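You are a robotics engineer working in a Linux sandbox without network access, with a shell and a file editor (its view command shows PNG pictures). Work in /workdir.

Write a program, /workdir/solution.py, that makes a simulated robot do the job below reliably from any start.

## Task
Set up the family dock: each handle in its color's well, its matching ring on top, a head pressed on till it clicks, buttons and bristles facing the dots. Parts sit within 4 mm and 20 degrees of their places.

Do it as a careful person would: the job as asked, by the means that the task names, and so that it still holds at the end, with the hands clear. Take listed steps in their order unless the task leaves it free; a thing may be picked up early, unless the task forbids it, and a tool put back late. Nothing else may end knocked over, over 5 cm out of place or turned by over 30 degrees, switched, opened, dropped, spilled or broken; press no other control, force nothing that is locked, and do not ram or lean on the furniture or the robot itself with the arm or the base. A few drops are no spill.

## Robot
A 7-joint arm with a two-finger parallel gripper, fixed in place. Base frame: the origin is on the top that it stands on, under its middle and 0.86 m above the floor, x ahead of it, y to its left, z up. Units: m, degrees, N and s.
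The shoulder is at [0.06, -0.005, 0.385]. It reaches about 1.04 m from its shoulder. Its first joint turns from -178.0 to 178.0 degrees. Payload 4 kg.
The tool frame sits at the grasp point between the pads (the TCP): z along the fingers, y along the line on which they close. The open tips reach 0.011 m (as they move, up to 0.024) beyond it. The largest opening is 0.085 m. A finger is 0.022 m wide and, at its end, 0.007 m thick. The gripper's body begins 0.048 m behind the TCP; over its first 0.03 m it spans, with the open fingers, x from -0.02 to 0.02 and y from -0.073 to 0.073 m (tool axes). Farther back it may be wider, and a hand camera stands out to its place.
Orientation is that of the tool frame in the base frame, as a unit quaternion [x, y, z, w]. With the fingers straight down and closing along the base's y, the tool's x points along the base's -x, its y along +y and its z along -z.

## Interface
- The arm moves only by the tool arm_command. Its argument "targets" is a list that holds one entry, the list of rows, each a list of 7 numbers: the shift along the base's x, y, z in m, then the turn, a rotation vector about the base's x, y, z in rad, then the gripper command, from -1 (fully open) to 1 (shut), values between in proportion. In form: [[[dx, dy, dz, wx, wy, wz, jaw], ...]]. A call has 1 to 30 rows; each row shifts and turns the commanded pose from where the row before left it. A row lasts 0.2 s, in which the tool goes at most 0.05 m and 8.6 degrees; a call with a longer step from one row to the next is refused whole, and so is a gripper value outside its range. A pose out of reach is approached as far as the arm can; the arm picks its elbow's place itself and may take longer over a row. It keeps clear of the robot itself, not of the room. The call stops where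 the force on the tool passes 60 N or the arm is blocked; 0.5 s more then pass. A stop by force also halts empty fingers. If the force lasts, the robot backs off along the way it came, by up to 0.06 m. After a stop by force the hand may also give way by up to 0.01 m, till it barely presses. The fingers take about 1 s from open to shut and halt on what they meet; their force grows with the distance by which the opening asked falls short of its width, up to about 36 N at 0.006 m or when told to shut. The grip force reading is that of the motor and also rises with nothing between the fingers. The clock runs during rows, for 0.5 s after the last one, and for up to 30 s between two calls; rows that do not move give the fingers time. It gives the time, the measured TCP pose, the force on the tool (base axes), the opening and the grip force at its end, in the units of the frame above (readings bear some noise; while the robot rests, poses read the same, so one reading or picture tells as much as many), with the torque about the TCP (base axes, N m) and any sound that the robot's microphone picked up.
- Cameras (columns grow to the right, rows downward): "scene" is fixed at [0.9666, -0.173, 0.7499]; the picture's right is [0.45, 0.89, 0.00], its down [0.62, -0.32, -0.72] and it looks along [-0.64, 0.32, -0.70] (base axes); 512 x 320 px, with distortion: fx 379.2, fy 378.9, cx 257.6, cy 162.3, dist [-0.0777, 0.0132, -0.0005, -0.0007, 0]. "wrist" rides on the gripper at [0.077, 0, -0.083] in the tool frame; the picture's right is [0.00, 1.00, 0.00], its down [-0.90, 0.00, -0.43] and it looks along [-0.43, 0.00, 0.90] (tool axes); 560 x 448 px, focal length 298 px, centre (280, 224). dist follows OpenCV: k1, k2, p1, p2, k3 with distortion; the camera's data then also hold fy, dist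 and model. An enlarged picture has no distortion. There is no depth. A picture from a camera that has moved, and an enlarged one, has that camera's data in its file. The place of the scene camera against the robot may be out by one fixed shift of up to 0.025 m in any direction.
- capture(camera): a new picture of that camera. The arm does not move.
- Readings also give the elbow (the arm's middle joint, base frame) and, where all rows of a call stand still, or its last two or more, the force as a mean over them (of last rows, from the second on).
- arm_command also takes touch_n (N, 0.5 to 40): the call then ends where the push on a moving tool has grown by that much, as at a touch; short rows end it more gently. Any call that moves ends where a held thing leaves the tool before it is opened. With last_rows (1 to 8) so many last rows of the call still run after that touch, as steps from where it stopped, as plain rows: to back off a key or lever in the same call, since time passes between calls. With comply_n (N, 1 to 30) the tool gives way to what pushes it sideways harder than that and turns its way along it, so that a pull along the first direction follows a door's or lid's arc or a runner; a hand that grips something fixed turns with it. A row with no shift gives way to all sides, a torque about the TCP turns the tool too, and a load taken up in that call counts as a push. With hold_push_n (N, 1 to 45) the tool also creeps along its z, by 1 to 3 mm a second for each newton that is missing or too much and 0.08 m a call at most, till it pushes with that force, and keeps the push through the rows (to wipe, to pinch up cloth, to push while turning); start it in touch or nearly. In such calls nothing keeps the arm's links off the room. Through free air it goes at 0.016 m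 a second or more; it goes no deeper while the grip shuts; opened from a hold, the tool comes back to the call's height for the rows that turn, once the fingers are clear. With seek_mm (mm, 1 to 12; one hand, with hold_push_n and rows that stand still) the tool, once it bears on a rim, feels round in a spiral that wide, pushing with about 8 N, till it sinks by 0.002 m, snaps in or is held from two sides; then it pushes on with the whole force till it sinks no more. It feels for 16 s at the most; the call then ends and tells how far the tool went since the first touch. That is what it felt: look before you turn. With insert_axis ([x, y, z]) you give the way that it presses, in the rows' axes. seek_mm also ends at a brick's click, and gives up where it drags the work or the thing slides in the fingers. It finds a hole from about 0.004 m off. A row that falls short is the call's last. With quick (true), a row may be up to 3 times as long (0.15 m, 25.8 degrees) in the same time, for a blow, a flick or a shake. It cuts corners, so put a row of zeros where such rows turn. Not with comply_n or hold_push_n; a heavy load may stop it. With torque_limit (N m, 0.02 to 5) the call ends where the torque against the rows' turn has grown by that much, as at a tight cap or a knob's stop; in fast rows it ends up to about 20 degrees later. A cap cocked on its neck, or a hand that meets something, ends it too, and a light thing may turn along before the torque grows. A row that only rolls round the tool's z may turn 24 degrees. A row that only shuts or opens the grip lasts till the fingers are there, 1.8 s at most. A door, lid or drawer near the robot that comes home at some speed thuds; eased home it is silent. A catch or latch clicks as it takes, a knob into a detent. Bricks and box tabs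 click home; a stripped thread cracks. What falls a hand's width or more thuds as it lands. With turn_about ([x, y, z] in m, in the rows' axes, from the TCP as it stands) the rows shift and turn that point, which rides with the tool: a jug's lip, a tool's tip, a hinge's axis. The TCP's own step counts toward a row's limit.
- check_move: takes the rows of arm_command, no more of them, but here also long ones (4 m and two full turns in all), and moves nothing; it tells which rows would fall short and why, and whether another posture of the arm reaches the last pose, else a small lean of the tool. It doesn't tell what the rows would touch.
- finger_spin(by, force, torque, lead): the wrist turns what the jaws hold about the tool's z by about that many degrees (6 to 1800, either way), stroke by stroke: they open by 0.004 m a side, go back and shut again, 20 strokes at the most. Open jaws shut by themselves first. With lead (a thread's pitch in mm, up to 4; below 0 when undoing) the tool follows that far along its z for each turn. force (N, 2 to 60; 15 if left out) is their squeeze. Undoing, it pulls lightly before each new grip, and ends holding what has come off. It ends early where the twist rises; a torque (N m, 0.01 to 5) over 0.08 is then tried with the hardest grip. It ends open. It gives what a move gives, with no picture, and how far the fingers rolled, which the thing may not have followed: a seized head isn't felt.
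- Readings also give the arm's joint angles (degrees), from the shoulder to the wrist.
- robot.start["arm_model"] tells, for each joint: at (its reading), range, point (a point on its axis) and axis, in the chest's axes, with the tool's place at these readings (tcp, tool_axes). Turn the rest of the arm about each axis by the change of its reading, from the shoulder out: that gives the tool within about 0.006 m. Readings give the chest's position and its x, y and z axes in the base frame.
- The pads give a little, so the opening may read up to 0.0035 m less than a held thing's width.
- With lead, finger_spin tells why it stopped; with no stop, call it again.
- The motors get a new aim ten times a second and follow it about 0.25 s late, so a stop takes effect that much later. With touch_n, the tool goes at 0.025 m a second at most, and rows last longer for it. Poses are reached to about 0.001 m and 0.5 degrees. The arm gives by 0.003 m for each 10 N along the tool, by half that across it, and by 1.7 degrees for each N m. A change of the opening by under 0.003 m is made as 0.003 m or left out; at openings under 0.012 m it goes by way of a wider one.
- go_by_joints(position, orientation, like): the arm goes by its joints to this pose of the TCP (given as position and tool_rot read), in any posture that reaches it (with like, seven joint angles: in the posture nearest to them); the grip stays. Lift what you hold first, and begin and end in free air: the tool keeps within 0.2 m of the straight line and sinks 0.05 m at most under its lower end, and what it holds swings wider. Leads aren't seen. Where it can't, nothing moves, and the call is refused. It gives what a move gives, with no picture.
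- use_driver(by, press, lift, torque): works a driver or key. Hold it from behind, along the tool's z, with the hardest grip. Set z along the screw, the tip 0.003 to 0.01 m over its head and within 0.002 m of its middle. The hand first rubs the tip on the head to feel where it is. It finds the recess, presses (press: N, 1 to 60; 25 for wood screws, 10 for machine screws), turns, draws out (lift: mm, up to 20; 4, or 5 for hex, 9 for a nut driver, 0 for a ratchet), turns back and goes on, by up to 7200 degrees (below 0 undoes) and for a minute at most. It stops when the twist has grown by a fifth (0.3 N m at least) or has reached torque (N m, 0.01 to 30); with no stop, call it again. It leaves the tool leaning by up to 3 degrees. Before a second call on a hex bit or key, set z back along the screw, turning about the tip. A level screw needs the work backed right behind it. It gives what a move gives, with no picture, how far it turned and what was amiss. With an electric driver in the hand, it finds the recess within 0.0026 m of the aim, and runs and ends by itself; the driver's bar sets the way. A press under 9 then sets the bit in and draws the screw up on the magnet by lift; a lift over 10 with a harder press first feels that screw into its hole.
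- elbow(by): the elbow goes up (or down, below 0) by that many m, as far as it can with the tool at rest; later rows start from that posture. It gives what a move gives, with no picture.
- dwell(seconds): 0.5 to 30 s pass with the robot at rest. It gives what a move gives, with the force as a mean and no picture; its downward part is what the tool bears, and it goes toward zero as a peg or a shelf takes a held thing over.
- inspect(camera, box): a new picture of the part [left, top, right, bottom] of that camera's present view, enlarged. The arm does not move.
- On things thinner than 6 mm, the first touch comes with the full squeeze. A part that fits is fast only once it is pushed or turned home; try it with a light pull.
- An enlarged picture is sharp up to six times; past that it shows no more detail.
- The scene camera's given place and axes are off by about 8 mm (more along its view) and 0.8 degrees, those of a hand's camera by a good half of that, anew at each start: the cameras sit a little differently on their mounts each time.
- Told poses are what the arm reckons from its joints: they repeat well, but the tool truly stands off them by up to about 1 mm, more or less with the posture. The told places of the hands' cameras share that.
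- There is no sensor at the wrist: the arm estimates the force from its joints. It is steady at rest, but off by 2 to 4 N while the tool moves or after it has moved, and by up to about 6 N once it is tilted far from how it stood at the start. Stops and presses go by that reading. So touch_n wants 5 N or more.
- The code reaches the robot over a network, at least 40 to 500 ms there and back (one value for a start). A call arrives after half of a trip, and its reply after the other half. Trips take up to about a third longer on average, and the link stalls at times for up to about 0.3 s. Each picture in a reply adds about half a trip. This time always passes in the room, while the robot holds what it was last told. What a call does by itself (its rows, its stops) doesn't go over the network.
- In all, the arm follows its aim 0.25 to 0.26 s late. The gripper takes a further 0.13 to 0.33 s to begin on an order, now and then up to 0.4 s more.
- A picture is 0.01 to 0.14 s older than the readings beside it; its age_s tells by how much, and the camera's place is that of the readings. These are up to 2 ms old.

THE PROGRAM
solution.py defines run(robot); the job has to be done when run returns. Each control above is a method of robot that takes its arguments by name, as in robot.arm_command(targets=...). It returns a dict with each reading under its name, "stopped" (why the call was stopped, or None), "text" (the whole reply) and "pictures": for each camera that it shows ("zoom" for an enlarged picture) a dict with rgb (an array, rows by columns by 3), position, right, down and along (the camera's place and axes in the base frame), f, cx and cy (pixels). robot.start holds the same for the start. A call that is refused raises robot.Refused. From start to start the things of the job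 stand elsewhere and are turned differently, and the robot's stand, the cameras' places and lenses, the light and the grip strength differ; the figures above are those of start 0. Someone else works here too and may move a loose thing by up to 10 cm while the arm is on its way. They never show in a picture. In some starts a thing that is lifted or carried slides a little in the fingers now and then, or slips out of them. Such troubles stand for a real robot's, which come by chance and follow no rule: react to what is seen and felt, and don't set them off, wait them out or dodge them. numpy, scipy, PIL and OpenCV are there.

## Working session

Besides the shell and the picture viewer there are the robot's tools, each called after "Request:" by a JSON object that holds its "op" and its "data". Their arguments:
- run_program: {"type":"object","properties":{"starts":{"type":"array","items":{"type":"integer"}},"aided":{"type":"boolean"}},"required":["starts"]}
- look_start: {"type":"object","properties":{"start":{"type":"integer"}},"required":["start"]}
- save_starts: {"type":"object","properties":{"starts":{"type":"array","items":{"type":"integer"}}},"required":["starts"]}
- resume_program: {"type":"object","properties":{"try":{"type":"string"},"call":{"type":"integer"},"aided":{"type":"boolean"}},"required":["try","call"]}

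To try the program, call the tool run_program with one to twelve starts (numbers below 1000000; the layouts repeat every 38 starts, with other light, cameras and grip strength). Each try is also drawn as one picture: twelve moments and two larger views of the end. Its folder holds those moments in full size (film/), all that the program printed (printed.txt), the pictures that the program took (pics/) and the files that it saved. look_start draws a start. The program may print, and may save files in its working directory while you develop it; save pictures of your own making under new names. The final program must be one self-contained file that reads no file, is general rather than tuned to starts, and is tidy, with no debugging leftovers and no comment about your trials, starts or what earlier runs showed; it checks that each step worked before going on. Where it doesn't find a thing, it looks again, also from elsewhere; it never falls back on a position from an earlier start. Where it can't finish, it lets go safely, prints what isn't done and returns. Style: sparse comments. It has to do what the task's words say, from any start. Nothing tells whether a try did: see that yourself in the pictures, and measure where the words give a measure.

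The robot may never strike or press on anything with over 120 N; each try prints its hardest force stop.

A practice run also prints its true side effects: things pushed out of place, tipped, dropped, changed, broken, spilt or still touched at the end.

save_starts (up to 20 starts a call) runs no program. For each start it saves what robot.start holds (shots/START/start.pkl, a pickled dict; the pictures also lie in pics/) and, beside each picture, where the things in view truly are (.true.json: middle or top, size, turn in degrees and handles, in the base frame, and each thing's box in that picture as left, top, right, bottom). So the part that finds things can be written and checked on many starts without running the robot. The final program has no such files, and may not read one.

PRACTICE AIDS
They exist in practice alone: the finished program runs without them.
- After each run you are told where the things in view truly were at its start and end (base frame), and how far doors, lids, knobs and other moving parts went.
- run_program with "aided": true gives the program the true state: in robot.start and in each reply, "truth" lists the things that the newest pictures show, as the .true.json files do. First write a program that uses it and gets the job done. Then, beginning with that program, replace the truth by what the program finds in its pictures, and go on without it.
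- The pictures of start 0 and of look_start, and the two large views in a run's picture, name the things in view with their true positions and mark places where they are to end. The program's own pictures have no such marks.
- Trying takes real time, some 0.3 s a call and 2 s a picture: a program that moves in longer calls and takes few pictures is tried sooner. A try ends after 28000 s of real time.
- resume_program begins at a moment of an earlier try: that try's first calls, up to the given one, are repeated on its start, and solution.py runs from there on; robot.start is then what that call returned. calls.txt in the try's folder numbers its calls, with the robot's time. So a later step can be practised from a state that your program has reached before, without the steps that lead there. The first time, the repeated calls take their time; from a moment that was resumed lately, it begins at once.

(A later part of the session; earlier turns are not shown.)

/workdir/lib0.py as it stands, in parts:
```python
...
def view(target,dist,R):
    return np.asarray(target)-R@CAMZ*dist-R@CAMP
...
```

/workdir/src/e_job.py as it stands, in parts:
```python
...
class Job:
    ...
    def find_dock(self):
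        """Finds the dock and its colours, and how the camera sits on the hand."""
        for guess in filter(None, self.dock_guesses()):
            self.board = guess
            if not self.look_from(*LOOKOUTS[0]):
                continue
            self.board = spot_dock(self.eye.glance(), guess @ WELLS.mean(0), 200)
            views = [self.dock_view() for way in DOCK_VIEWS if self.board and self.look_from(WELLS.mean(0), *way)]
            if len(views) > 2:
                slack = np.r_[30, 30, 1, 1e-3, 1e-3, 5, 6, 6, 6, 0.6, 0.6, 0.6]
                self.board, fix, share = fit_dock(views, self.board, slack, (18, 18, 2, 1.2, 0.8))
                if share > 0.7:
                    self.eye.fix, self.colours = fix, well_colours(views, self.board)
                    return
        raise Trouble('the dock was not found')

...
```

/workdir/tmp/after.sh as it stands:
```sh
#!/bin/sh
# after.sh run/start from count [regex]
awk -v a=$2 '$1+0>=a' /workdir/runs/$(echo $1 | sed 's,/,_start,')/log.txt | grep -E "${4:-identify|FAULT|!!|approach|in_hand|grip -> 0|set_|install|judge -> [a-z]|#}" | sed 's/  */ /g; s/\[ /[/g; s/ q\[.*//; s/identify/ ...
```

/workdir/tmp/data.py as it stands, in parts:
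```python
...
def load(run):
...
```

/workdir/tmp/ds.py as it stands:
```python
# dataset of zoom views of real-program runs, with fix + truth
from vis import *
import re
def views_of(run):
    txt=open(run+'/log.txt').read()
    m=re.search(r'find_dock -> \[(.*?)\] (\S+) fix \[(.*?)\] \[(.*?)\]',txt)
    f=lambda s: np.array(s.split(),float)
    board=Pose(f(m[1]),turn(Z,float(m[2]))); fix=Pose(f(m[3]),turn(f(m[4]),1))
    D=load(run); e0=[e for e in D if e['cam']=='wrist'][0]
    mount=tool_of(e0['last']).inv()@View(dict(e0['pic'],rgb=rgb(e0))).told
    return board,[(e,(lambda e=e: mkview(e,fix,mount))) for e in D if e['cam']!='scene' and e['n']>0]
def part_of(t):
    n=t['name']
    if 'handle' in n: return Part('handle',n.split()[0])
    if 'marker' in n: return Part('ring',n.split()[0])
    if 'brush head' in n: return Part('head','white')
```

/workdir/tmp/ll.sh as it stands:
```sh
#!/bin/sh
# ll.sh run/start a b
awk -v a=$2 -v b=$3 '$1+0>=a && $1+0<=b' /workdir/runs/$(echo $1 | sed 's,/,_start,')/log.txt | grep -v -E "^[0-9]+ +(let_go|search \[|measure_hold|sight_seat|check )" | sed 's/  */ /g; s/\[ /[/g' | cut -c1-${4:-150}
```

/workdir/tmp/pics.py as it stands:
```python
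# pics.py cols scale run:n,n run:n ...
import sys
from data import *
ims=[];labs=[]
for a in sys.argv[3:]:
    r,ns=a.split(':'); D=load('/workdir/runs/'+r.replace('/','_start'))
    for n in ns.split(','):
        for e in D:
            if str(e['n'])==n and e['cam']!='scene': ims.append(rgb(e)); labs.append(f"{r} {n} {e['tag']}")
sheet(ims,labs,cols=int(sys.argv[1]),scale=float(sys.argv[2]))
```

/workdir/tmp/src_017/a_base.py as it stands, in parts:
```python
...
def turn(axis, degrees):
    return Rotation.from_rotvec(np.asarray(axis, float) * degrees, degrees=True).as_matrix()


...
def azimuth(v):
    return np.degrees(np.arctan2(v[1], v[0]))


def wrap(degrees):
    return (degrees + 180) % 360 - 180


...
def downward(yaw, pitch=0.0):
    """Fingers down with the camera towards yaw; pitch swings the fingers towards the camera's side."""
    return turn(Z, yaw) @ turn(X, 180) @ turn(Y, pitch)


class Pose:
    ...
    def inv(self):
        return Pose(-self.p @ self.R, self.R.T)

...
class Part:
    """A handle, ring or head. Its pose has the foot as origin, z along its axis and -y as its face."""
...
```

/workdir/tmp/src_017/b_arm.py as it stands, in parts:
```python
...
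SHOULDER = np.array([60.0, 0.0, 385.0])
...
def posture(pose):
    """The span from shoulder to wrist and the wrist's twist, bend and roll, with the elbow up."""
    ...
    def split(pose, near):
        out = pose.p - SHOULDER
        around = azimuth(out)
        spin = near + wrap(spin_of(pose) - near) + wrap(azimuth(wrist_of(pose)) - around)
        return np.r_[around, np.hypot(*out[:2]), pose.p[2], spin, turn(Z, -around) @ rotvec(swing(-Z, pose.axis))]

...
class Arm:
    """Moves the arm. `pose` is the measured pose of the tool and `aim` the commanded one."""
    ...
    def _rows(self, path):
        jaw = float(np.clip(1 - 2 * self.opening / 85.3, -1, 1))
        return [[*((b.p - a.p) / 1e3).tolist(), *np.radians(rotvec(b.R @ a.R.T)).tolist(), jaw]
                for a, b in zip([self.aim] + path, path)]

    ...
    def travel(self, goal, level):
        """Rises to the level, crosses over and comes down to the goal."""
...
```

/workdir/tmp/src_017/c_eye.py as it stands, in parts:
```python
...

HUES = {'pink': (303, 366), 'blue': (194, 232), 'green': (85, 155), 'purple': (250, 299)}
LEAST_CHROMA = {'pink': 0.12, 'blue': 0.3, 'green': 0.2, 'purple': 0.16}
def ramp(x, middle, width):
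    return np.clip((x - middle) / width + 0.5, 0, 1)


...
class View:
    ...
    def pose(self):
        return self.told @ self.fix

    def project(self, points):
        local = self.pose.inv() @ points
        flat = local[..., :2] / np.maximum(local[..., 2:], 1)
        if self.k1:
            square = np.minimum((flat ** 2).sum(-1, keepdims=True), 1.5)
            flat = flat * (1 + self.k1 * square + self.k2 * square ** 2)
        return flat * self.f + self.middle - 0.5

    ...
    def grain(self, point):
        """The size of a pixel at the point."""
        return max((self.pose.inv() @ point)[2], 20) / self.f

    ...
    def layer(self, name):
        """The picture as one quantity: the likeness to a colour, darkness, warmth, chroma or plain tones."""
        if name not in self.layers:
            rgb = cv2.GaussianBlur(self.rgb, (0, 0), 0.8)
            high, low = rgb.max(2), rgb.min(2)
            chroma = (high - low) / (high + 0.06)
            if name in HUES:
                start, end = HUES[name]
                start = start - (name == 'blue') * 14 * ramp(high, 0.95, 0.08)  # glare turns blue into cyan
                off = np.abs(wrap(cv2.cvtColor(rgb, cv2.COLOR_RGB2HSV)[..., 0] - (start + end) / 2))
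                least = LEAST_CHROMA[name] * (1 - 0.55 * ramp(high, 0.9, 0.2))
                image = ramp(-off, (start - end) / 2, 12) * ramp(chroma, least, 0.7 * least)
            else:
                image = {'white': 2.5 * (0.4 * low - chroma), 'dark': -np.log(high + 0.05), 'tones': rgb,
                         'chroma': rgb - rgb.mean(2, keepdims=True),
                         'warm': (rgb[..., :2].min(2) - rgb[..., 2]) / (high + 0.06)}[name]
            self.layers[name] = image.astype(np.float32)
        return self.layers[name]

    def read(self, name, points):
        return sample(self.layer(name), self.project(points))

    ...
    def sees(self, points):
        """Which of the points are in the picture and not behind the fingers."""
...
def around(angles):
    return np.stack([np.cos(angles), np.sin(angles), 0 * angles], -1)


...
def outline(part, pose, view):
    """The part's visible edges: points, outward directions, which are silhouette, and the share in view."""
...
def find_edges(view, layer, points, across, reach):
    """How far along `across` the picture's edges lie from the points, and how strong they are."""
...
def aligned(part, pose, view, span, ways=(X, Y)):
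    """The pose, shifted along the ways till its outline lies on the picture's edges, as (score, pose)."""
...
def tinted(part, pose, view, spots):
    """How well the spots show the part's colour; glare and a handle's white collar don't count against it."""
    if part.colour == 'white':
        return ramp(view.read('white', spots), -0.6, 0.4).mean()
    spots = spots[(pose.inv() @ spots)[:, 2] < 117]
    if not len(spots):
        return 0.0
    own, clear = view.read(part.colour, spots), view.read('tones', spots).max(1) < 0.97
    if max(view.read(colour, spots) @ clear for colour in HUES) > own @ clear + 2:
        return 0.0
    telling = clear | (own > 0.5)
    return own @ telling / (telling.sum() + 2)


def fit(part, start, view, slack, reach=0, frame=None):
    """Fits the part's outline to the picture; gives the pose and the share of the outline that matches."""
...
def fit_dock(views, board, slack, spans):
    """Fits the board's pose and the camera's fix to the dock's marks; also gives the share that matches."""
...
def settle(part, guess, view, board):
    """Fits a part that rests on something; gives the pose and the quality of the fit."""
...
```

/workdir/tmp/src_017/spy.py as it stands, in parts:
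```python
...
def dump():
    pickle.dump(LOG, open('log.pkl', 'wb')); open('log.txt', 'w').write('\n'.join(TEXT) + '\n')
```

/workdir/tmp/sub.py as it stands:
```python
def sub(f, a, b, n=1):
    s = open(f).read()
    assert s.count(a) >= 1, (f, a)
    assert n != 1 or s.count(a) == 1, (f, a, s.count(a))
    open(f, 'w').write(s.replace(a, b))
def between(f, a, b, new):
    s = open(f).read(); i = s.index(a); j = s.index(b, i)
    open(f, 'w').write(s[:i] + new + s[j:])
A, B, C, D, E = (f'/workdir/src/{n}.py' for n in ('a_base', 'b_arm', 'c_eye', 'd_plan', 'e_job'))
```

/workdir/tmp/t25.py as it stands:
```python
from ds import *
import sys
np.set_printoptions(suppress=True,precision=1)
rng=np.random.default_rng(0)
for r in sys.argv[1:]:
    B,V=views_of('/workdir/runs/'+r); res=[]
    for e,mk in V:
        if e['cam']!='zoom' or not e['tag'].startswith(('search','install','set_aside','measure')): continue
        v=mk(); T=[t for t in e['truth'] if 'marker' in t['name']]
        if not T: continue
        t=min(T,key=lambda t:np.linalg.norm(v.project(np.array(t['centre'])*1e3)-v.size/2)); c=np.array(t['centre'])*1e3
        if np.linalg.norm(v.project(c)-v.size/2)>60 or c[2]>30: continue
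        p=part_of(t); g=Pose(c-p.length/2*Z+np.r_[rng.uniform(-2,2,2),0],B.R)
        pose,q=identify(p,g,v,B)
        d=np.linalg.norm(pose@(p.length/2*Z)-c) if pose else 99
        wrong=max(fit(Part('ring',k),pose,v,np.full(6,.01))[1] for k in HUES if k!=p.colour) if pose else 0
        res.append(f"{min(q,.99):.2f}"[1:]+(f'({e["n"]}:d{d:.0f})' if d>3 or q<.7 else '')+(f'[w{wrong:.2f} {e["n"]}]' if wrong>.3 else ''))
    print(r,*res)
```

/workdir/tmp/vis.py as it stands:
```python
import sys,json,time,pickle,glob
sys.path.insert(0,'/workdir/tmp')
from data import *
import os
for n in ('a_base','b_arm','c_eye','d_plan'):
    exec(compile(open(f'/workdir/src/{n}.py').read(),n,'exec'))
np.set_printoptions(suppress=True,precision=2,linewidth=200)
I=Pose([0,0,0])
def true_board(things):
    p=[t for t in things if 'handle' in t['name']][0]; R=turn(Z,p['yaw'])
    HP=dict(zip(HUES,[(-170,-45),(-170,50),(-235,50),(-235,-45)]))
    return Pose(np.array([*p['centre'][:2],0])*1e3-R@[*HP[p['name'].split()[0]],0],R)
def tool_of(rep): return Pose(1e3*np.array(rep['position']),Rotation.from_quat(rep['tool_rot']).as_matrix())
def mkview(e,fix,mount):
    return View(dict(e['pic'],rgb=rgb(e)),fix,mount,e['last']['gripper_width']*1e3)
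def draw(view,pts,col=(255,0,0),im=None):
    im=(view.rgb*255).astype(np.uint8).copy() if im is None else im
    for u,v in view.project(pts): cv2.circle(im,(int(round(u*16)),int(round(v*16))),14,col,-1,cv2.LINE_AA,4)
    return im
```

```bash
cd /workdir; grep -h "find_dock ->" runs/01[5-8]_start*/log.txt | sed 's/  */ /g; s/\[.pink.*//' | paste - <(ls -d runs/01[5-8]_start* | cut -c6-) | cut -c1-130; sed -n 1,12p runs/018_start18/log.txt | cut -c1-200; python3 - <<'E'
import pickle,numpy as np
L=pickle.load(open('/workdir/runs/018_start18/log.pkl','rb'))
for n,name,tag,kw,d in L[:14]:
    print(n,name,d.get('position'),d.get('joint angles'),d.get('elbow'))
E
```

```text
19 find_dock -> [479.9 195.4 -0.4] -0.2 fix [-1.8 -1. -7.8] [-0.2 -0.1 0. ] 	015_start0
20 find_dock -> [236.7 512.9 0.8] 45.1 fix [-1.1 0.2 -2.5] [-0.1 0.4 -0.3] 	015_start12
19 find_dock -> [480.7 244.9 0.2] -0.3 fix [ 3.8 -2.5 -2.4] [-0.4 0.1 0.5] 	015_start22
20 find_dock -> [201.8 477. 1.1] 44.7 fix [1.3 3.1 4.6] [-0.5 0. 0.6] 	015_start9
20 find_dock -> [166.2 511.8 -0.1] 45.3 fix [-2.5 -3.3 7.3] [ 0.1 0.1 -0.2] 	016_start1
20 find_dock -> [236.7 512.9 0.9] 45.1 fix [-1.2 0.2 -2.6] [-0.1 0.4 -0.3] 	016_start12
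19 find_dock -> [430. 245.1 0.7] 0.3 fix [2. 4.8 1.3] [ 0.1 -0.5 -0.2] 	016_start29
19 find_dock -> [ 245.3 -429.9 0.9] -89.8 fix [ 4. 1.2 -2. ] [ 0.1 -0.1 -0.1] 	016_start33
20 find_dock -> [530.4 195.3 0.1] -0.2 fix [-3. 2.8 -2.9] [-0.7 0.3 0.4] 	016_start4
20 find_dock -> [479.8 245.2 0.1] -0.0 fix [4.2 3.6 1.2] [ 0.2 -0.2 0.3] 	016_start8
20 find_dock -> [479.8 245.5 -0.2] -0.1 fix [-6.5 -1.4 -3.2] [-0.2 0.2 0.1] 	017_start41
20 find_dock -> [166.1 512.7 0.1] 45.0 fix [-2.1 1.7 -2.5] [ 0.3 0.9 -0.1] 	017_start43
19 find_dock -> [479.5 245.6 1.1] 0.2 fix [-1.3 0.3 -1.2] [-0.4 0.3 -0.1] 	017_start46
20 find_dock -> [200.9 477.5 0.8] 46.0 fix [ 0.9 0.5 -0.2] [ 0.5 -0.6 -0.6] 	017_start48
20 find_dock -> [429.8 244.9 -0.6] 0.4 fix [-2.3 3. -7.1] [-0. -0.1 -0.2] 	017_start51
20 find_dock -> [479.9 245.1 -0.1] 0.1 fix [-0.9 0.9 -4.5] [-0.1 -0. -0.3] 	017_start54
19 find_dock -> [530.2 195.2 0.9] -0.2 fix [-9.1 4.4 0. ] [-0.1 -0.3 0.4] 	018_start11
20 find_dock -> [530.2 194.5 0.9] 0.1 fix [-2.1 3.7 4.3] [ 0.6 -0.1 0. ] 	018_start14
20 find_dock -> [166.3 512. 1.1] 44.9 fix [ 2.6 0.2 -0.9] [ 0. -0.3 0.7] 	018_start17
30 find_dock -> [167. 512.5 -0.3] 44.8 fix [-1.4 2. -9.6] [-0.4 -0.2 0.2] 	018_start18
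20 find_dock -> [166.1 512.2 1. ] 45.1 fix [ 4.2 1.1 13.1] [ 0.5 0. -0.2] 	018_start19
20 find_dock -> [480.5 244.9 -0.7] -0.3 fix [-0.3 3. 3. ] [-0.3 0.2 0.1] 	018_start20
20 find_dock -> [479.5 245.4 1.1] 0.0 fix [-0.8 1.8 -5.5] [ 0.5 -0. -0.3] 	018_start28
20 find_dock -> [201.4 477.6 0.7] 45.0 fix [-1. 3.1 3.5] [-0.3 -0.1 -0.5] 	018_start30
20 find_dock -> [479.5 245.7 2.6] 0.7 fix [ -3.6 -1.1 -10.7] [0.4 0.3 0.1] 	018_start32
20 find_dock -> [166.3 512.5 -0.5] 45.0 fix [-4.2 4. -3.9] [-0.2 0.3 -0.3] 	018_start34
20 find_dock -> [530. 194.8 0. ] 0.1 fix [ 2.4 2.4 -4.6] [-0.7 -0.1 -0.1] 	018_start37
20 find_dock -> [480. 246.5 0.4] 0.2 fix [-2.1 3.8 9.9] [-0.2 -0.2 -0.1] 	018_start6
0  find_dock
2    # stopped in row 11: the arm was blocked (arm near the robot's body); the commanded pose is   [1.0, 2.5, -0.2]
4    # stopped in row 4: the arm was blocked (arm near the robot's body); the commanded pose is n  [1.8, 3.2, -0.8]
6    # stopped in row 5: the arm was blocked (arm near the robot's body); the commanded pose is n  [0.6, 2.8, -0.1]
8    # stopped in row 3: the arm was blocked (arm near the robot's body); the commanded pose is n  [0.4, 2.8, -0.7]
30    find_dock -> [167.  512.5  -0.3] 44.8 fix [-1.4  2.  -9.6] [-0.4 -0.2  0.2] ['pink', 'blue', 'green', 'purple']
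30  search [12]
34   identify pink handle q0.90 c[-169.5  -44.8   84. ] t0 y-0 | true d[-0.5  0.1  0.3] t0 y0
34   facing None
35   identify blue handle q0.94 c[-169.3   49.9   84. ] t0 y-0 | true d[-0.8  0.1  0.3] t0 y0
35   facing -4
36   identify green handle q0.92 c[-234.1   49.9   84. ] t0 y0 | true d[-1.1 -0.1  0.3] t0 y0
0 start [-0.1165, 0.4451, 0.3155] [97.1, 29.5, -22.5, 87.1, 11.9, 65.8, 58.2] [0.0411, 0.2042, 0.752]
1 check_move None None None
2 arm_command [-0.0659, 0.4795, 0.3175] [99.6, 31.1, -9.9, 81.8, 7.3, 69.3, 18.1] [0.029, 0.2138, 0.7459]
3 check_move None None None
4 arm_command [-0.0604, 0.4816, 0.3179] [99.7, 31.1, -9.1, 81.6, 7.2, 69.4, 15.0] [0.029, 0.2138, 0.7459]
5 check_move None None None
6 arm_command [-0.0505, 0.4879, 0.3181] [100.0, 31.5, -6.7, 80.6, 6.2, 70.0, 6.8] [0.027, 0.2172, 0.744]
7 check_move None None None
8 arm_command [-0.0508, 0.4878, 0.3181] [100.0, 31.5, -6.8, 80.6, 6.3, 70.0, 6.8] [0.027, 0.2172, 0.744]
9 check_move None None None
10 arm_command [0.3802, 0.1848, 0.3949] [49.9, -10.3, 17.1, 125.6, 6.9, 34.4, -6.8] [0.0171, -0.0601, 0.7991]
11 capture None None None
12 check_move None None None
13 arm_command [0.1717, 0.5127, 0.3259] [88.9, 37.4, 12.6, 69.4, 0.8, 79.6, -123.5] [0.0698, 0.257, 0.718]
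```

```bash
cd /workdir/tmp; cat > t27.py <<'E'
from ds import *
import sys,multiprocessing as mp
np.set_printoptions(suppress=True,precision=1,linewidth=200)
VAR={'z1':np.r_[30,30,1,1e-3,1e-3,5,6,6,6,.6,.6,.6],'z.3':np.r_[30,30,.3,1e-3,1e-3,5,6,6,6,.6,.6,.6],'z.1':np.r_[30,30,.1,1e-3,1e-3,5,6,6,6,.6,.6,.6],'z0r.3':np.r_[30,30,.1,1e-3,1e-3,5,6,6,6,.3,.3,.3]}
def one(r):
    B,V=views_of(r); T=true_board(V[0][0]['truth']) if False else None
    D=[(e,mk) for e,mk in V if e['cam']=='zoom' and e['tag']=='find_dock']
    H=[(e,mk) for e,mk in V if e['cam']=='zoom' and e['tag'].startswith(('install','set_aside'))]
    out={}
    for k,sl in VAR.items():
        views=[mk() for e,mk in D]
        for v in views: v.fix=I
        b,fix,share=fit_dock(views,Pose([*B.p[:2],0],B.R),sl,(18,18,2,1.2,.8))
        errs=[];qs=[]
        for e,mk in H:
            kind=e['tag'].split()[2]
            if kind!='ring': continue
            ts=[t for t in e['truth'] if e['tag'].split()[1]+' marker' in t['name'] and t['tilt'] in (0,180) and t['centre'][2]<.04]
            if not ts: continue
            v=mk(); v.fix=fix; c=np.array(ts[0]['centre'])*1e3
            if np.linalg.norm(v.pose.p-c)>230 or not v.sees(c[None]).all(): continue
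            p=part_of(ts[0]); pose,q=settle(p,Pose(c-4*Z,b.R),v,b); errs.append(pose@(4*Z)-c); qs.append(q)
        out[k]=(b.p[2],wrap(azimuth(b.R[:,0])*8)/8,share,np.array(errs),qs)
    return r,out
if __name__=='__main__':
    R=mp.Pool(2).map(one,sorted(glob.glob('/workdir/runs/01[5-8]_start*')))
    for k in VAR:
        z=np.array([o[k][0] for r,o in R]); y=np.array([o[k][1] for r,o in R]); E=np.vstack([o[k][3] for r,o in R if len(o[k][3])]); q=np.concatenate([o[k][4] for r,o in R])
        h=np.hypot(*E[:,:2].T)
        print(k,f'z sd {z.std():.2f} max {abs(z).max():.1f} yaw sd {y.std():.2f} max {abs(y).max():.2f} share min {min(o[k][2] for r,o in R):.2f} ring xy rms {np.sqrt((h**2).mean()):.2f} p95 {np.quantile(h,.95):.2f} max {h.max():.1f} q low',np.sort(q)[:8].round(2).tolist(),len(q))
E
time python3 t27.py; cd ..; tmp/ll.sh 018/32 284 288
```

```text
z1 z sd 0.70 max 2.6 yaw sd 0.28 max 1.04 share min 0.87 ring xy rms 0.77 p95 1.28 max 2.0 q low [0.0, 0.0, 0.0, 0.0, 0.0, 0.0, 0.0, 0.0] 142
z.3 z sd 0.53 max 1.8 yaw sd 0.26 max 0.96 share min 0.85 ring xy rms 0.76 p95 1.28 max 2.0 q low [0.0, 0.0, 0.0, 0.0, 0.0, 0.0, 0.0, 0.0] 142
z.1 z sd 0.16 max 0.3 yaw sd 0.28 max 0.86 share min 0.82 ring xy rms 0.73 p95 1.27 max 2.0 q low [0.0, 0.0, 0.0, 0.0, 0.0, 0.0, 0.0, 0.0] 142
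z0r.3 z sd 0.16 max 0.3 yaw sd 0.23 max 0.81 share min 0.82 ring xy rms 0.73 p95 1.28 max 2.0 q low [0.0, 0.0, 0.0, 0.0, 0.0, 0.0, 0.0, 0.0] 142
284 identify purple ring q0.99 c[154.1 31.2 16. ] t0 y-0 | true d[0.4 -0.5 -2.6] t0 y-140
284 approach -> cost 14 yaw -60 lean 0 open 32.0 at [-6. -0. 22.5] q[25. 61. -0. 60. 0. 59. -85.]
286 lower -> 1.0 side [0.6 0.5] F[-0.9 -1.2 -0.6] w31.4
287 grip -> 0 w0.0
287 !! Trouble the purple ring does not sit right in the fingers
288 grip -> 0 w0.0
real	1m23.563s
user	2m25.646s
sys	0m1.460s
```

```bash
cd /workdir; cat runs/018_start*/log.txt | grep -A1 -E "approach -> .* open (32|27)\.0" | grep "lower ->" | awk '{print $4}' | sort -n | tr '\n' ' '; echo; cd tmp; python3 pics.py 3 0.7 018/32:184,192,196 018/20:194 018/6:112 018/17:233
```

```text
-1.9 -1.7 -0.9 -0.8 -0.8 -0.8 -0.8 -0.8 -0.8 -0.7 -0.7 -0.7 -0.6 -0.6 -0.6 -0.6 -0.6 -0.6 -0.5 -0.5 -0.5 -0.5 -0.4 -0.4 -0.4 -0.3 -0.3 -0.3 -0.2 -0.2 -0.2 -0.2 -0.2 -0.2 -0.1 -0.1 -0.1 -0.1 -0.1 -0.1 -0.1 0.0 0.1 0.1 0.1 0.1 0.1 0.2 0.2 0.2 0.2 0.3 0.4 0.5 0.5 0.6 0.6 1.0 2.6 
```

View /workdir/tmp/m1.png

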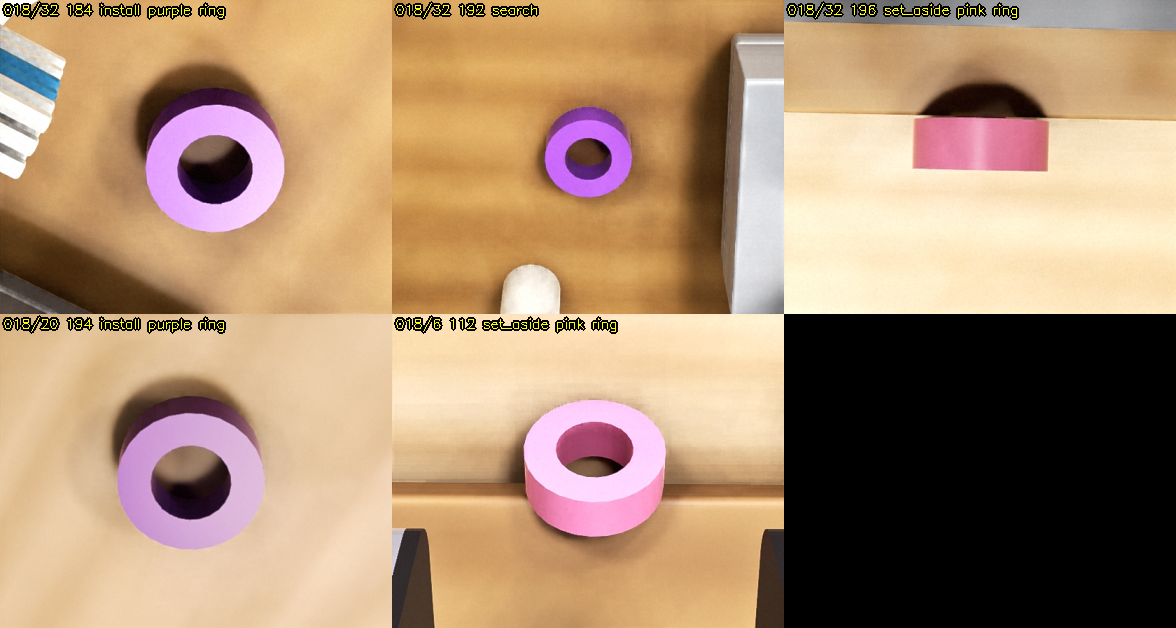

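```bash
cd /workdir/tmp; cat > t28.py <<'E'
from ds import *
for r,n,col in (('018_start32',184,'purple'),('018_start20',194,'purple'),('018_start30',31,'purple'),('018_start30',204,'purple')):
    B,V=views_of('/workdir/runs/'+r); e,mk=[x for x in V if x[0]['n']==n][0]; v=mk()
    t=[t for t in e['truth'] if col+' marker' in t['name']][0]; c=np.array(t['centre'])*1e3; p=part_of(t)
    pose,q=settle(p,Pose(c-4*Z,B.R),v,B)
    pts,ac,rim,sh=outline(p,pose,v); fine=max(.5,1.5*v.grain(c)); sp=pts[rim]-2*fine*ac[rim]
    print(r,n,'q',q,pose@(4*Z)-c,'tint',tinted(p,pose,v,sp),{k:round(float(v.read(k,sp).mean()),2) for k in HUES})
    top=c+[0,0,4]+8.5*around(np.arange(6.)); rg=v.read('tones',top); print(rg.round(2).tolist(),cv2.cvtColor(rg[None],cv2.COLOR_RGB2HSV)[0,:,0].round())
    al=aligned(p,Pose(c-4*Z,B.R),v,6); print(al[0],al[1].p+4*Z-c)
E
python3 t28.py
```

```text
018_start32 184 q 0.0 [-1.12  0.06  2.6 ] tint 0.0 {'pink': 0.23, 'blue': 0.0, 'green': 0.0, 'purple': 0.72}
[[0.949999988079071, 0.7300000190734863, 1.0], [0.9200000166893005, 0.6700000166893005, 1.0], [0.8999999761581421, 0.6399999856948853, 0.9900000095367432], [0.9300000071525574, 0.6899999976158142, 1.0], [0.949999988079071, 0.7799999713897705, 0.9900000095367432], [0.9700000286102295, 0.800000011920929, 1.0]] [289. 286. 284. 286. 289. 292.]
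0.7730805 [-2.   -0.67  0.  ]
018_start20 194 q 0.0 [ 1.98 -0.01 -0.7 ] tint 0.0 {'pink': 0.45, 'blue': 0.0, 'green': 0.0, 'purple': 0.41}
[[0.8399999737739563, 0.6800000071525574, 0.8100000023841858], [0.8199999928474426, 0.6200000047683716, 0.8399999737739563], [0.7900000214576721, 0.5699999928474426, 0.8199999928474426], [0.800000011920929, 0.5899999737739563, 0.8199999928474426], [0.8399999737739563, 0.6700000166893005, 0.8399999737739563], [0.8700000047683716, 0.7300000190734863, 0.8600000143051147]] [310. 294. 292. 293. 297. 303.]
0.636001 [2.3 0.3 0. ]
018_start30 31 q 0.48876563250732585 [-0.17  0.94  0.7 ] tint 0.5107556927588678 {'pink': 0.09, 'blue': 0.0, 'green': 0.0, 'purple': 0.52}
[[0.47999998927116394, 0.47999998927116394, 0.49000000953674316], [0.5, 0.49000000953674316, 0.5], [0.44999998807907104, 0.20000000298023224, 0.6200000047683716], [0.49000000953674316, 0.2199999988079071, 0.6700000166893005], [0.5, 0.23000000417232513, 0.6800000071525574], [0.47999998927116394, 0.2199999988079071, 0.6600000262260437]] [273. 310. 275. 277. 277. 276.]
0.5346631 [-0.67  0.6   0.  ]
018_start30 204 q 0.7701780011305432 [-0.12 -0.29  0.7 ] tint 0.5629563104538691 {'pink': 0.35, 'blue': 0.0, 'green': 0.0, 'purple': 0.57}
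[[0.7200000286102295, 0.6000000238418579, 0.7599999904632568], [0.6600000262260437, 0.5299999713897705, 0.7200000286102295], [0.6600000262260437, 0.5199999809265137, 0.7300000190734863], [0.6800000071525574, 0.5400000214576721, 0.7400000095367432], [0.699999988079071, 0.5799999833106995, 0.75], [0.7300000190734863, 0.6200000047683716, 0.7699999809265137]] [282. 282. 281. 281. 282. 282.]
0.679679 [ 0.  -0.6  0. ]
```

```bash
cd /workdir/tmp; cat > t29.py <<'E'
from ds import *
import multiprocessing as mp
def one(r):
    B,V=views_of(r); out={k:[] for k in HUES}
    for e,mk in V:
        if e['cam']!='zoom' or not e['tag'].startswith(('install','set_aside','search','check')): continue
        v=None
        for t in e['truth']:
            if 'marker' not in t['name'] or t['tilt'] not in (0,180): continue
            v=v or mk(); c=np.array(t['centre'])*1e3
            if np.linalg.norm(v.project(c)-v.size/2)>90: continue
            p=part_of(t); pose,q=fit(p,aligned(p,Pose(c-4*Z,B.R),v,4)[1],v,np.r_[3,3,3,.5,.5,.5])
            p2=Part('ring','white'); 
            pts,ac,rim,sh=outline(p,pose,v)
            if sh<.9: continue
            off,st=find_edges(v,'tones',pts,ac,.6)
            if ((st>.05)&(abs(off)<.4)).mean()<.6: continue
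            sp=np.vstack([pose@(8*Z+8.6*around(np.arange(12)*np.pi/6)),pose@(4*Z+11.2*around(np.arctan2(*(pose.inv()@v.pose.p)[1::-1])+np.linspace(-.8,.8,6)))])
            out[p.colour].append(v.read('tones',sp))
    return {k:np.vstack(x) if x else np.zeros((0,3),np.float32) for k,x in out.items()}
if __name__=='__main__':
    runs=sorted(glob.glob('/workdir/runs/01[5-8]_start*'))
    R=mp.Pool(2).map(one,runs); pickle.dump(R,open('hues.pkl','wb'))
    for k in HUES:
        a=np.vstack([r[k] for r in R]); h=cv2.cvtColor(a[None],cv2.COLOR_RGB2HSV)[0,:,0]; hi=a.max(1); ch=(hi-a.min(1))/(hi+.06)
        if k=='pink': h=(h-180)%360+180
        for lo,up in ((0,.3),(.3,.6),(.6,.8),(.8,.92),(.92,.97),(.97,1.1)):
            m=(hi>=lo)&(hi<up)&(ch>.05)
            if m.sum(): print(k,lo,m.sum(),'hue',np.quantile(h[m],[.01,.03,.1,.5,.9,.97,.99]).round().astype(int).tolist(),'chroma',np.quantile(ch[m],[.01,.1,.5]).round(2).tolist())
E
time python3 t29.py
```

```text
pink 0 31 hue [295, 300, 316, 361, 374, 375, 375] chroma [0.27, 0.38, 0.48]
pink 0.3 190 hue [325, 332, 339, 361, 382, 392, 394] chroma [0.08, 0.27, 0.5]
pink 0.6 393 hue [329, 331, 333, 346, 363, 375, 390] chroma [0.22, 0.33, 0.43]
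pink 0.8 480 hue [321, 324, 328, 334, 351, 364, 373] chroma [0.17, 0.22, 0.31]
pink 0.92 290 hue [309, 315, 321, 334, 340, 346, 355] chroma [0.12, 0.16, 0.27]
pink 0.97 795 hue [299, 300, 302, 328, 339, 345, 352] chroma [0.08, 0.12, 0.21]
blue 0 145 hue [6, 16, 23, 224, 248, 292, 315] chroma [0.07, 0.12, 0.32]
blue 0.3 338 hue [9, 25, 125, 220, 247, 278, 345] chroma [0.08, 0.13, 0.48]
blue 0.6 390 hue [31, 34, 210, 215, 222, 231, 249] chroma [0.09, 0.29, 0.61]
blue 0.8 642 hue [203, 204, 206, 210, 214, 215, 218] chroma [0.21, 0.48, 0.67]
blue 0.92 422 hue [202, 204, 205, 208, 211, 214, 217] chroma [0.17, 0.45, 0.66]
blue 0.97 606 hue [180, 198, 200, 205, 209, 212, 216] chroma [0.18, 0.38, 0.64]
green 0 145 hue [48, 51, 60, 81, 99, 122, 124] chroma [0.21, 0.47, 0.57]
green 0.3 363 hue [33, 53, 74, 101, 126, 130, 205] chroma [0.16, 0.43, 0.55]
green 0.6 380 hue [31, 73, 97, 120, 129, 131, 133] chroma [0.29, 0.4, 0.5]
green 0.8 535 hue [53, 106, 117, 123, 131, 132, 135] chroma [0.33, 0.4, 0.47]
green 0.92 225 hue [99, 105, 114, 126, 134, 139, 142] chroma [0.19, 0.27, 0.39]
green 0.97 286 hue [115, 117, 120, 130, 142, 163, 173] chroma [0.08, 0.25, 0.4]
purple 0 294 hue [4, 8, 277, 313, 352, 357, 359] chroma [0.22, 0.34, 0.45]
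purple 0.3 472 hue [13, 33, 267, 286, 325, 337, 345] chroma [0.22, 0.38, 0.5]
purple 0.6 568 hue [121, 265, 269, 276, 285, 308, 318] chroma [0.19, 0.38, 0.56]
purple 0.8 791 hue [266, 269, 273, 278, 283, 289, 295] chroma [0.2, 0.4, 0.55]
purple 0.92 230 hue [270, 274, 276, 279, 282, 286, 288] chroma [0.34, 0.42, 0.55]
purple 0.97 566 hue [273, 274, 276, 281, 289, 294, 297] chroma [0.16, 0.29, 0.49]
real	0m48.358s
user	1m27.508s
sys	0m2.911s
```

```bash
cd /workdir; python3 - <<'E'
exec(open('/workdir/tmp/sub.py').read())
sub(C, "HUES = {'pink': (303, 366), 'blue': (194, 232), 'green': (85, 155), 'purple': (250, 299)}", "HUES = {'pink': (301, 366), 'blue': (194, 232), 'green': (85, 155), 'purple': (250, 299)}")
sub(C, """                start = start - (name == 'blue') * 14 * ramp(high, 0.95, 0.08)  # glare turns blue into cyan
""", """                # Glare turns blue into cyan; in the shade, the wood's light reddens purple and pink.
                glare, shade = 14 * ramp(high, 0.95, 0.08), 24 * ramp(-high, -0.84, 0.25)
                start, end = start + {'blue': -glare, 'pink': shade}.get(name, 0), end + shade * (name == 'purple')
""")
sub(C, """    own, clear = view.read(part.colour, spots), view.read('tones', spots).max(1) < 0.97
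    if max(view.read(colour, spots) @ clear for colour in HUES) > own @ clear + 2:
        return 0.0
    telling = clear | (own > 0.5)
""", """    own, light = view.read(part.colour, spots), view.read('tones', spots).max(1)
    clear = (light > 0.3) & (light < 0.97)
    if max(view.read(colour, spots) @ clear for colour in HUES) > 1.3 * own @ clear + 2:
        return 0.0
    telling = (light < 0.97) | (own > 0.5)
""")
sub(E, "slack = np.r_[30, 30, 1, 1e-3, 1e-3, 5, 6, 6, 6, 0.6, 0.6, 0.6]", "slack = np.r_[30, 30, 0.1, 1e-3, 1e-3, 5, 6, 6, 6, 0.4, 0.4, 0.4]")
E
cd tmp; python3 t28.py | grep start; (python3 t25.py 018_start32 018_start20 018_start30 018_start6 018_start11 018_start14 018_start17 018_start18 016_start1 016_start4 > o1.txt &  python3 t25.py 018_start19 018_start28 018_start34 018_start37 016_start12 016_start29 016_start33 016_start8 015_start0 015_start9 015_start22 > o2.txt; wait); cat o1.txt o2.txt | sed -E 's/ \.(99|9[0-9]|8[0-9])\b( |$)/ /g; s/ \.(99|9[0-9]|8[0-9])\b( |$)/ /g'
```

```text
018_start32 184 q 0.9587857832313482 [-1.12  0.06  2.6 ] tint 0.9071129087417845 {'pink': 0.05, 'blue': 0.0, 'green': 0.0, 'purple': 0.92}
018_start20 194 q 0.9089754590959492 [ 1.98 -0.01 -0.7 ] tint 0.6742372888279712 {'pink': 0.24, 'blue': 0.0, 'green': 0.0, 'purple': 0.69}
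018_start30 31 q 0.5464878921499771 [-0.17  0.94  0.7 ] tint 0.571059811499811 {'pink': 0.04, 'blue': 0.0, 'green': 0.0, 'purple': 0.58}
018_start30 204 q 0.8553609349578153 [-0.12 -0.29  0.7 ] tint 0.7092261541457403 {'pink': 0.19, 'blue': 0.0, 'green': 0.0, 'purple': 0.72}
018_start32 .99(28:d4) .98(29:d3) .86(30:d5) .96(31:d4) .99(34:d4) .90(144:d4) .98 .98(216:d3) .99(231:d4) .99(242:d3) .98 .99(281:d4) .99 .99(337:d4) .99 .99(393:d4) .92(397:d3) .98(412:d3) .68(455:d4) .98(483:d3)
018_start20 .88 .92 .00(75:d99) .91 
018_start30 .55(31:d1) .98 .89 
018_start6 .88 .81 .99
018_start11 .93 .99 
018_start14 .97 .99 
018_start17 .98 .37(118:d6) .88
018_start18 .00(38:d99) .93 .66(63:d20) .99
016_start1 .95 .93 .98
016_start4 .76(29:d3) .99 .99
018_start19 .96 .00(47:d99) .00(65:d99) .89
018_start28 .93 .99 .89
018_start34 .96 .86 
018_start37 .95 .00(82:d99) .87
016_start12 .75 .94 .74 .96 .98 
016_start29 .81(28:d17) .97 .96 
016_start33 .88 .00(104:d99) .98 .87 
016_start8 .89 .00(101:d99) .99 .99 .99 .99 .99 .99 .99 
015_start0 .99 .60(101:d29) .98 .98
015_start9 .93(29:d3) .00(47:d99) .99 .99 
015_start22 .89 .42(75:d13) .99 
```

```bash
cd /workdir; cat src/a_base.py src/b_arm.py > solution.py; cat >> solution.py <<'E'

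def run(robot):
    arm = Arm(robot)
    arm.opening = 32
    for az in (33, 75):
      for pitch in (0, -15):
        for spin in (0, 90):
            R = turn(turn(Z, az) @ Y, -pitch) @ downward(az + spin)
            out = []
            arm.travel(Pose(SHOULDER * [1, 1, 0] + turn(Z, az) @ [330, 0, 200], R), 250)
            for r in (260, 240, 220, 200, 180, 160):
                p = Pose(SHOULDER * [1, 1, 0] + turn(Z, az) @ [r, 0, 40], R)
                if az == 75: p = p + 0 * Z
                hi = p + 150 * Z
                rep = robot.check_move(targets=[arm._rows([hi, p])])
                bad = 'would fall short' in rep
                out.append(f'r{r} s{posture(p)[0]:.0f} b{posture(p)[2]:.0f} ' + (str(rep['would fall short'])[:60] if bad else 'ok'))
                if bad: break
            print(az, pitch, spin, out[-2:])
E
```

```text
(no output)
```

Request:
{"op": "run_program", "data": {"starts": [32], "aided": true}}

```text
start 32: the program ran to its end; ended at 44 s after 42 calls; force stops 0; side effects: none; picture: runs/019_start32/film.png
truly, at the start (base frame, m): pink brush handle middle [0.31, 0.2, 0.084], turned 0.0 degrees; pink marker ring middle [0.272, 0.14, 0.012], turned 179.0 degrees; blue brush handle middle [0.31, 0.295, 0.084], turned 0.0 degrees; blue marker ring middle [0.355, 0.146, 0.016], turned 135.0 degrees; green brush handle middle [0.245, 0.295, 0.084], turned 0.0 degrees; green marker ring middle [0.581, 0.358, 0.004], turned -80.0 degrees; purple brush handle middle [0.245, 0.2, 0.084], turned 0.0 degrees; purple marker ring middle [0.634, 0.278, 0.016], turned -139.0 degrees; new brush head middle [0.65, 0.178, 0.05], turned 0.0 degrees; new brush head middle [0.715, 0.178, 0.05], turned 0.0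 degrees; new brush head middle [0.65, 0.322, 0.05], turned 0.0 degrees; new brush head middle [0.715, 0.322, 0.05], turned 0.0 degrees; nail lamp timer key middle [0.062, 0.448, 0.086], slid to -0.0 (shut 0.0, open 0.003); nail lamp middle [0.09, 0.433, 0.042], turned 0.0 degrees; charger switch middle [0.26, 0.465, 0.027], turned to -0.0 degrees (shut 0.0, open 50.0); battery charger plug middle [0.28, 0.677, 0.192], turned 0.0 degrees
truly, at the end (base frame, m): pink brush handle middle [0.31, 0.2, 0.084], turned 0.0 degrees; pink marker ring middle [0.272, 0.14, 0.012], turned 179.0 degrees; blue brush handle middle [0.31, 0.295, 0.084], turned 0.0 degrees; blue marker ring middle [0.355, 0.146, 0.016], turned 135.0 degrees; green brush handle middle [0.245, 0.295, 0.084], turned 0.0 degrees; green marker ring middle [0.581, 0.358, 0.004], turned -80.0 degrees; purple brush handle middle [0.245, 0.2, 0.084], turned 0.0 degrees; purple marker ring middle [0.634, 0.278, 0.016], turned -139.0 degrees; new brush head middle [0.65, 0.178, 0.05], turned 0.0 degrees; new brush head middle [0.715, 0.178, 0.05], turned 0.0 degrees; new brush head middle [0.65, 0.322, 0.05], turned 0.0 degrees; new brush head middle [0.715, 0.322, 0.05], turned 0.0 degrees; nail lamp timer key middle [0.062, 0.448, 0.086], slid to -0.0 (shut 0.0, open 0.003); gel nail swatch middle [0.14, 0.222, 0.004], turned 90.0 degrees; nail lamp middle [0.09, 0.433, 0.042], turned 0.0 degrees; gel nail swatch middle [0.08, 0.222, 0.004], turned 90.0 degrees
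truly, parts that move: nail lamp timer key slides from 0 (shut) to 3 (open) mm: -0 at the start, -0 to -0 on the way, -0 at the end; charger switch turns from 0 (shut) to 50 (open) degrees: -0 at the start, -0 to -0 on the way, -0 at the end; shaker start key slides from 0 (shut) to 3 (open) mm: -0 at the start, -0 to -0 on the way, -0 at the end
33 0 0 ['r240 s243 b-16 ok', 'r220 s223 b-21 row 2 (row 2: joint 4 at its end (1 is at the shoulder); sho']
33 0 90 ['r240 s243 b-16 ok', 'r220 s223 b-21 row 2 (row 2: joint 4 at its end (1 is at the shoulder); sho']
33 -15 0 ['r180 s264 b2 ok', 'r160 s244 b-3 ok']
33 -15 90 ['r180 s264 b2 ok', 'r160 s244 b-3 ok']
75 0 0 ['r240 s243 b-16 ok', 'r220 s223 b-21 row 2 (row 2: joint 4 at its end (1 is at the shoulder); sho']
75 0 90 ["r260 s262 b-11 row 2 (row 2: the arm would meet the robot's body; short by "]
75 -15 0 ['r240 s323 b14 ok', "r220 s304 b10 row 2 (row 2: the arm would meet the robot's body; short by "]
75 -15 90 ["r260 s343 b18 row 2 (row 2: the arm would meet the robot's body; short by "]
```

```bash
cd /workdir; cat > tmp/yaws.py <<'E'
# true yaw history of handles and heads through a run
import pickle,sys,numpy as np
for r in sys.argv[1:]:
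    L=pickle.load(open('/workdir/runs/'+r.replace('/','_start')+'/log.pkl','rb')); y0=None; H={}
    for n,name,tag,kw,d in L:
        for t in d.get('truth',[]) if d['pics'] else []:
            if 'brush handle' in t['name']:
                if y0 is None: y0=t['yaw']
                y=round((t['yaw']-y0+180)%360-180); h=H.setdefault(t['name'].split()[0],[])
                if not h or abs(h[-1][1]-y)>=2: h.append((n,y,tag[:22]))
    print(r); [print('  ',k,v[1:]) for k,v in H.items()]
E
python3 tmp/yaws.py 018/37 018/32 018/30 018/34; tmp/ll.sh 018/37 30 56 | cut -c1-130
```

```text
018/37
   pink [(46, 2, 'measure_hold'), (54, 12, 'check pink handle'), (283, 15, 'check white head')]
   blue [(64, 2, 'measure_hold'), (257, 7, 'check white head')]
   green [(82, 2, 'measure_hold'), (232, -3, 'check white head')]
   purple []
018/32
   pink [(62, 2, 'measure_hold'), (70, 12, 'check pink handle')]
   blue [(80, 2, 'measure_hold')]
   green [(98, 2, 'measure_hold')]
   purple [(510, -2, 'check white head')]
018/30
   pink [(68, 4, 'measure_hold'), (330, 8, 'check white head')]
   blue [(86, 4, 'measure_hold'), (299, 6, 'check white head')]
   green [(104, 4, 'measure_hold'), (276, 0, 'check white head')]
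   purple [(122, 4, 'measure_hold'), (249, 7, 'check white head')]
018/34
   pink [(53, 2, 'measure_hold'), (297, 6, 'check white head')]
   blue [(71, 4, 'measure_hold'), (271, 6, 'check white head')]
   green [(89, 4, 'measure_hold')]
   purple [(107, 4, 'measure_hold'), (216, 6, 'check white head')]
30 identify blue ring q0.96 c[39.8 -111.4 6. ] t11 y-150 | true d[-0.1 0.6 -2. ] t0 y21
31 identify green ring q0.95 c[94.1 -35.4 16. ] t0 y0 | true d[-0.1 0.4 -0. ] t0 y10
32 identify purple ring q0.88 c[-48.1 112.8 4. ] t0 y0 | true d[0.4 0.6 -0. ] t0 y33
33 identify white head q1.00 c[235.3 -66.5 49.5] t0 y0 | true d[-0.5 -0.9 0.5] t0 y-0
33 shows_tufts True
33 facing 0
34 identify white head q1.00 c[235.2 77.6 49.5] t0 y-0 | true d[0. -1. 0.5] t0 y-0
34 shows_tufts True
34 facing 0
35 identify white head q1.00 c[170.2 -66.4 49.5] t0 y-0 | true d[-0.4 -0.8 0.5] t0 y-0
35 shows_tufts True
35 facing 0
36 identify white head q1.00 c[170.1 77.6 49.5] t0 y0 | true d[0.1 -0.8 0.5] t0 y-0
36 shows_tufts True
36 facing 0
36 clear_the_way
36 install pink handle 0
39 identify pink handle q0.94 c[-170.5 -44.5 84. ] t0 y-0 | true d[0.4 0.1 -0. ] t0 y-0
39 facing -2
39 approach -> cost 1 yaw -47 lean 0 open 40.0 at [0. -0. 41.1] q[56. 26. 40. 125. -28. 38. -42.]
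41 lower -> -0.8 side [0.1 -0.2] F[-1.1 1.2 1.2] w40.5
42 grip -> 0 w24.0
46 facing -10
46 in_hand pink handle q0.91 d[-0.5 -0.7 -0.3] a0.7/10 c[-83.9 39.3 160.7] t0 y-10 | true d[0.1 0.1 0.3] t0 y2
47 track_dock [-0.1 0.2]
50 lower -> 14.2 side [0.2 -0.3] F[0. 0.2 1.1] w24.0
51 grip -> 40.0 w39.9
54 upright_fit pink handle q0.96 d[0.2 -0.3 1. ] c[-83.4 39.4 95. ] t0 y0 | true d[-0.4 0.8 -1. ] t0 y12
54 facing 10
54 judge -> None
54 install blue handle 1
```

```bash
cd /workdir; tmp/after.sh 018/17 225 40 "identify|!!|approach|in_hand|grip -> 0|set_|install|upright_fit white|press ->" | head -34; python3 - <<'E'
import re,glob,numpy as np
for kind in ('handle','head'):
    out=[]
    for f in sorted(glob.glob('/workdir/runs/01[5-8]_start*/log.txt')):
        L=open(f).read().splitlines()
        for a,b in zip(L,L[1:]):
            if 'in_hand' in b and f' {kind} ' in b and 'facing' in a and 'true' in b and ' t0 ' in b.split('true')[1].replace('t1 ','t0 '):
                v=a.split()[-1]; t=float(b.split(' y')[-1])
                out.append(None if v=='None' else round((float(v)-t+180)%360-180))
    print(kind,'none',out.count(None),sorted(x for x in out if x is not None))
E
```

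```text
227 id white head q1.00 c[234.6 78.2 49.5] t0 y0  d[0.6 -0.6 -0.6] t0 y0
227 approach -> cost 17 yaw -120 lean 15 open 30.0 at [-7.1 0. -6.1]
230 grip -> 0 w15.6
234 in_hand white head q0.80 d[-0.6 0.4 -2.1] a0.0/28 c[27.8 39.8 251.4] t0 y-28  d[0.2 -0.1 -1.5] t0 y-9
234 !! Trouble the white head cannot be seated as it is held
235 grip -> 0 w15.0
236 in_hand white head q0.88 d[0. 0. -0.] a0.0/0 c[27.7 39.8 251.4] t0 y-28  d[0.3 -0.1 -1.5] t0 y-9
236 set_down
239 in_hand white head q0.93 d[-0.2 -0. 0.3] a0.1/22 c[59.9 -159.2 85.1] t0 y24  d[1. -0.4 -1.2] t0 y21
245 id white head q0.97 c[60.2 -159.1 37.5] t0 y24  d[1.5 -1.3 -0.6] t0 y21
245 install white head 1
248 id white head q1.00 c[170.3 -66.1 49.5] t0 y0  d[0. -0.7 -0.6] t0 y0
248 approach -> cost 4 yaw -62 lean 0 open 30.0 at [-0. 0. -7.]
251 grip -> 0 w15.3
255 in_hand white head q1.00 d[-0. 0.5 -0.2] a0.1/0 c[-28.2 39.7 248.7] t0 y0  d[0.3 -0.9 -0.9] t1 y2
266 press -> True z1.8 1.5:-2 17.0:-1 81.7:-0 9.1:-1 7.4:3 6.2:5 5.3:8 4.7:12 0.4:10 1.8:-3
270 upright_fit white head q1.00 d[-0. -0.3 0.1] c[-27.9 40.1 185.6] t1 y-0  d[1.1 -1. -0.7] t0 y7
270 install white head 0
273 id white head q0.98 c[234.8 -65.5 49.5] t0 y-0  d[0.2 -1. -0.6] t0 y0
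273 approach -> cost 5 yaw -62 lean 8 open 30.0 at [3.6 0. -6.8]
276 grip -> 0 w15.3
280 in_hand white head q0.95 d[-0. 0.4 -0.1] a0.1/0 c[-83.6 39.7 249.1] t0 y-0  d[0.2 -0.7 -1.2] t0 y2
291 press -> True z0.6 2.5:-2 17.5:-1 82.3:0 8.9:0 8.0:4 6.5:6 5.6:10 4.7:14 -0.0:11 0.6:-1
295 upright_fit white head q0.98 d[0.1 -0.9 -0.3] c[-84.3 39.4 185.2] t0 y-0  d[0.1 -1.2 -0.3] t0 y7
295 install white head 2
298 id white head q0.90 c[59.8 -159.3 37.5] t0 y22  d[1. -1.1 -0.6] t0 y21
298 approach -> cost 25 yaw -40 lean 0 open 30.0 at [0. -0. -7.]
301 grip -> 0 w15.3
305 in_hand white head q1.00 d[0. 0.5 -0.7] a0.0/0 c[27.6 39.6 249.7] t0 y8  d[0.7 -0.7 -1.8] t1 y13
317 press -> True z1.9 1.7:-1 17.0:-1 81.6:-3 10.0:0 8.6:3 7.1:6 6.5:10 5.4:13 5.1:16 0.5:14 1.9:-1
321 upright_fit white head q1.00 d[-0.3 0.2 0.1] c[28.1 40.6 185.6] t0 y-0  d[0.9 -0.7 -0.7] t0 y16
339 upright_fit white head q1.00 d[-0.2 0.3 0.2] c[28.3 40.5 185.7] t0 y-0  d[0.9 -0.1 -0.8] t0 y16
342 upright_fit white head q1.00 d[0. -0.5 -0.1] c[-84.3 39.7 185.4] t0 y-0  d[0.3 -0.9 -0.5] t0 y7
345 upright_fit white head q1.00 d[-0. -0.5 -0.4] c[-84.3 39.9 185.1] t0 y-0  d[0.3 -1.1 -0.2] t0 y7
handle none 21 [-29, -12, -12, -12, -12, -12, -11, -11, -10, -10, -10, -10, -10, -10, -9, -8, -8, -8, -8, -8, -8, -8, -8, -8, -8, -8, -8, -8, -8, -8, -8, -8, -8, -8, -7, -7, -6, -6, -6, -6, -6, -6, -6, -6, -6, -6, -6, -6, -6, -6, -6, -6, -6, -6, -6, -6, -6, -6, -6, -6, -6, -6, -6, -6, -5, -5, -4, -4, -4, -4, -4, -4, -4, -4, -4, -4, -4, -4, -4, -4, -4, -4, -4, -4, -3, -3, -3, -2, -2, -2, -2, -2, -2, -2, -2, 0, 0, 2]
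head none 6 [-19, -15, -10, -7, -7, -7, -7, -6, -6, -6, -6, -5, -5, -5, -5, -5, -5, -4, -4, -4, -4, -4, -4, -4, -4, -4, -3, -3, -3, -3, -3, -2, -2, -2, -2, -2, -2, -2, -2, -2, -2, -2, -2, -1, -1, -1, -1, -1, -1, -1, -1, -1, -1, -1, -1, 0, 0, 0, 0, 0, 0, 0, 0, 0, 0, 0, 0, 0, 0, 0, 1, 1, 1, 1, 1, 1, 1, 1, 1, 1, 2, 2, 2, 2, 2, 2, 2, 2, 2, 3, 3, 3, 3, 3, 3, 4, 4, 4, 4, 4, 5, 5, 5, 5, 5, 5, 5, 6, 7, 9, 9, 10]
```

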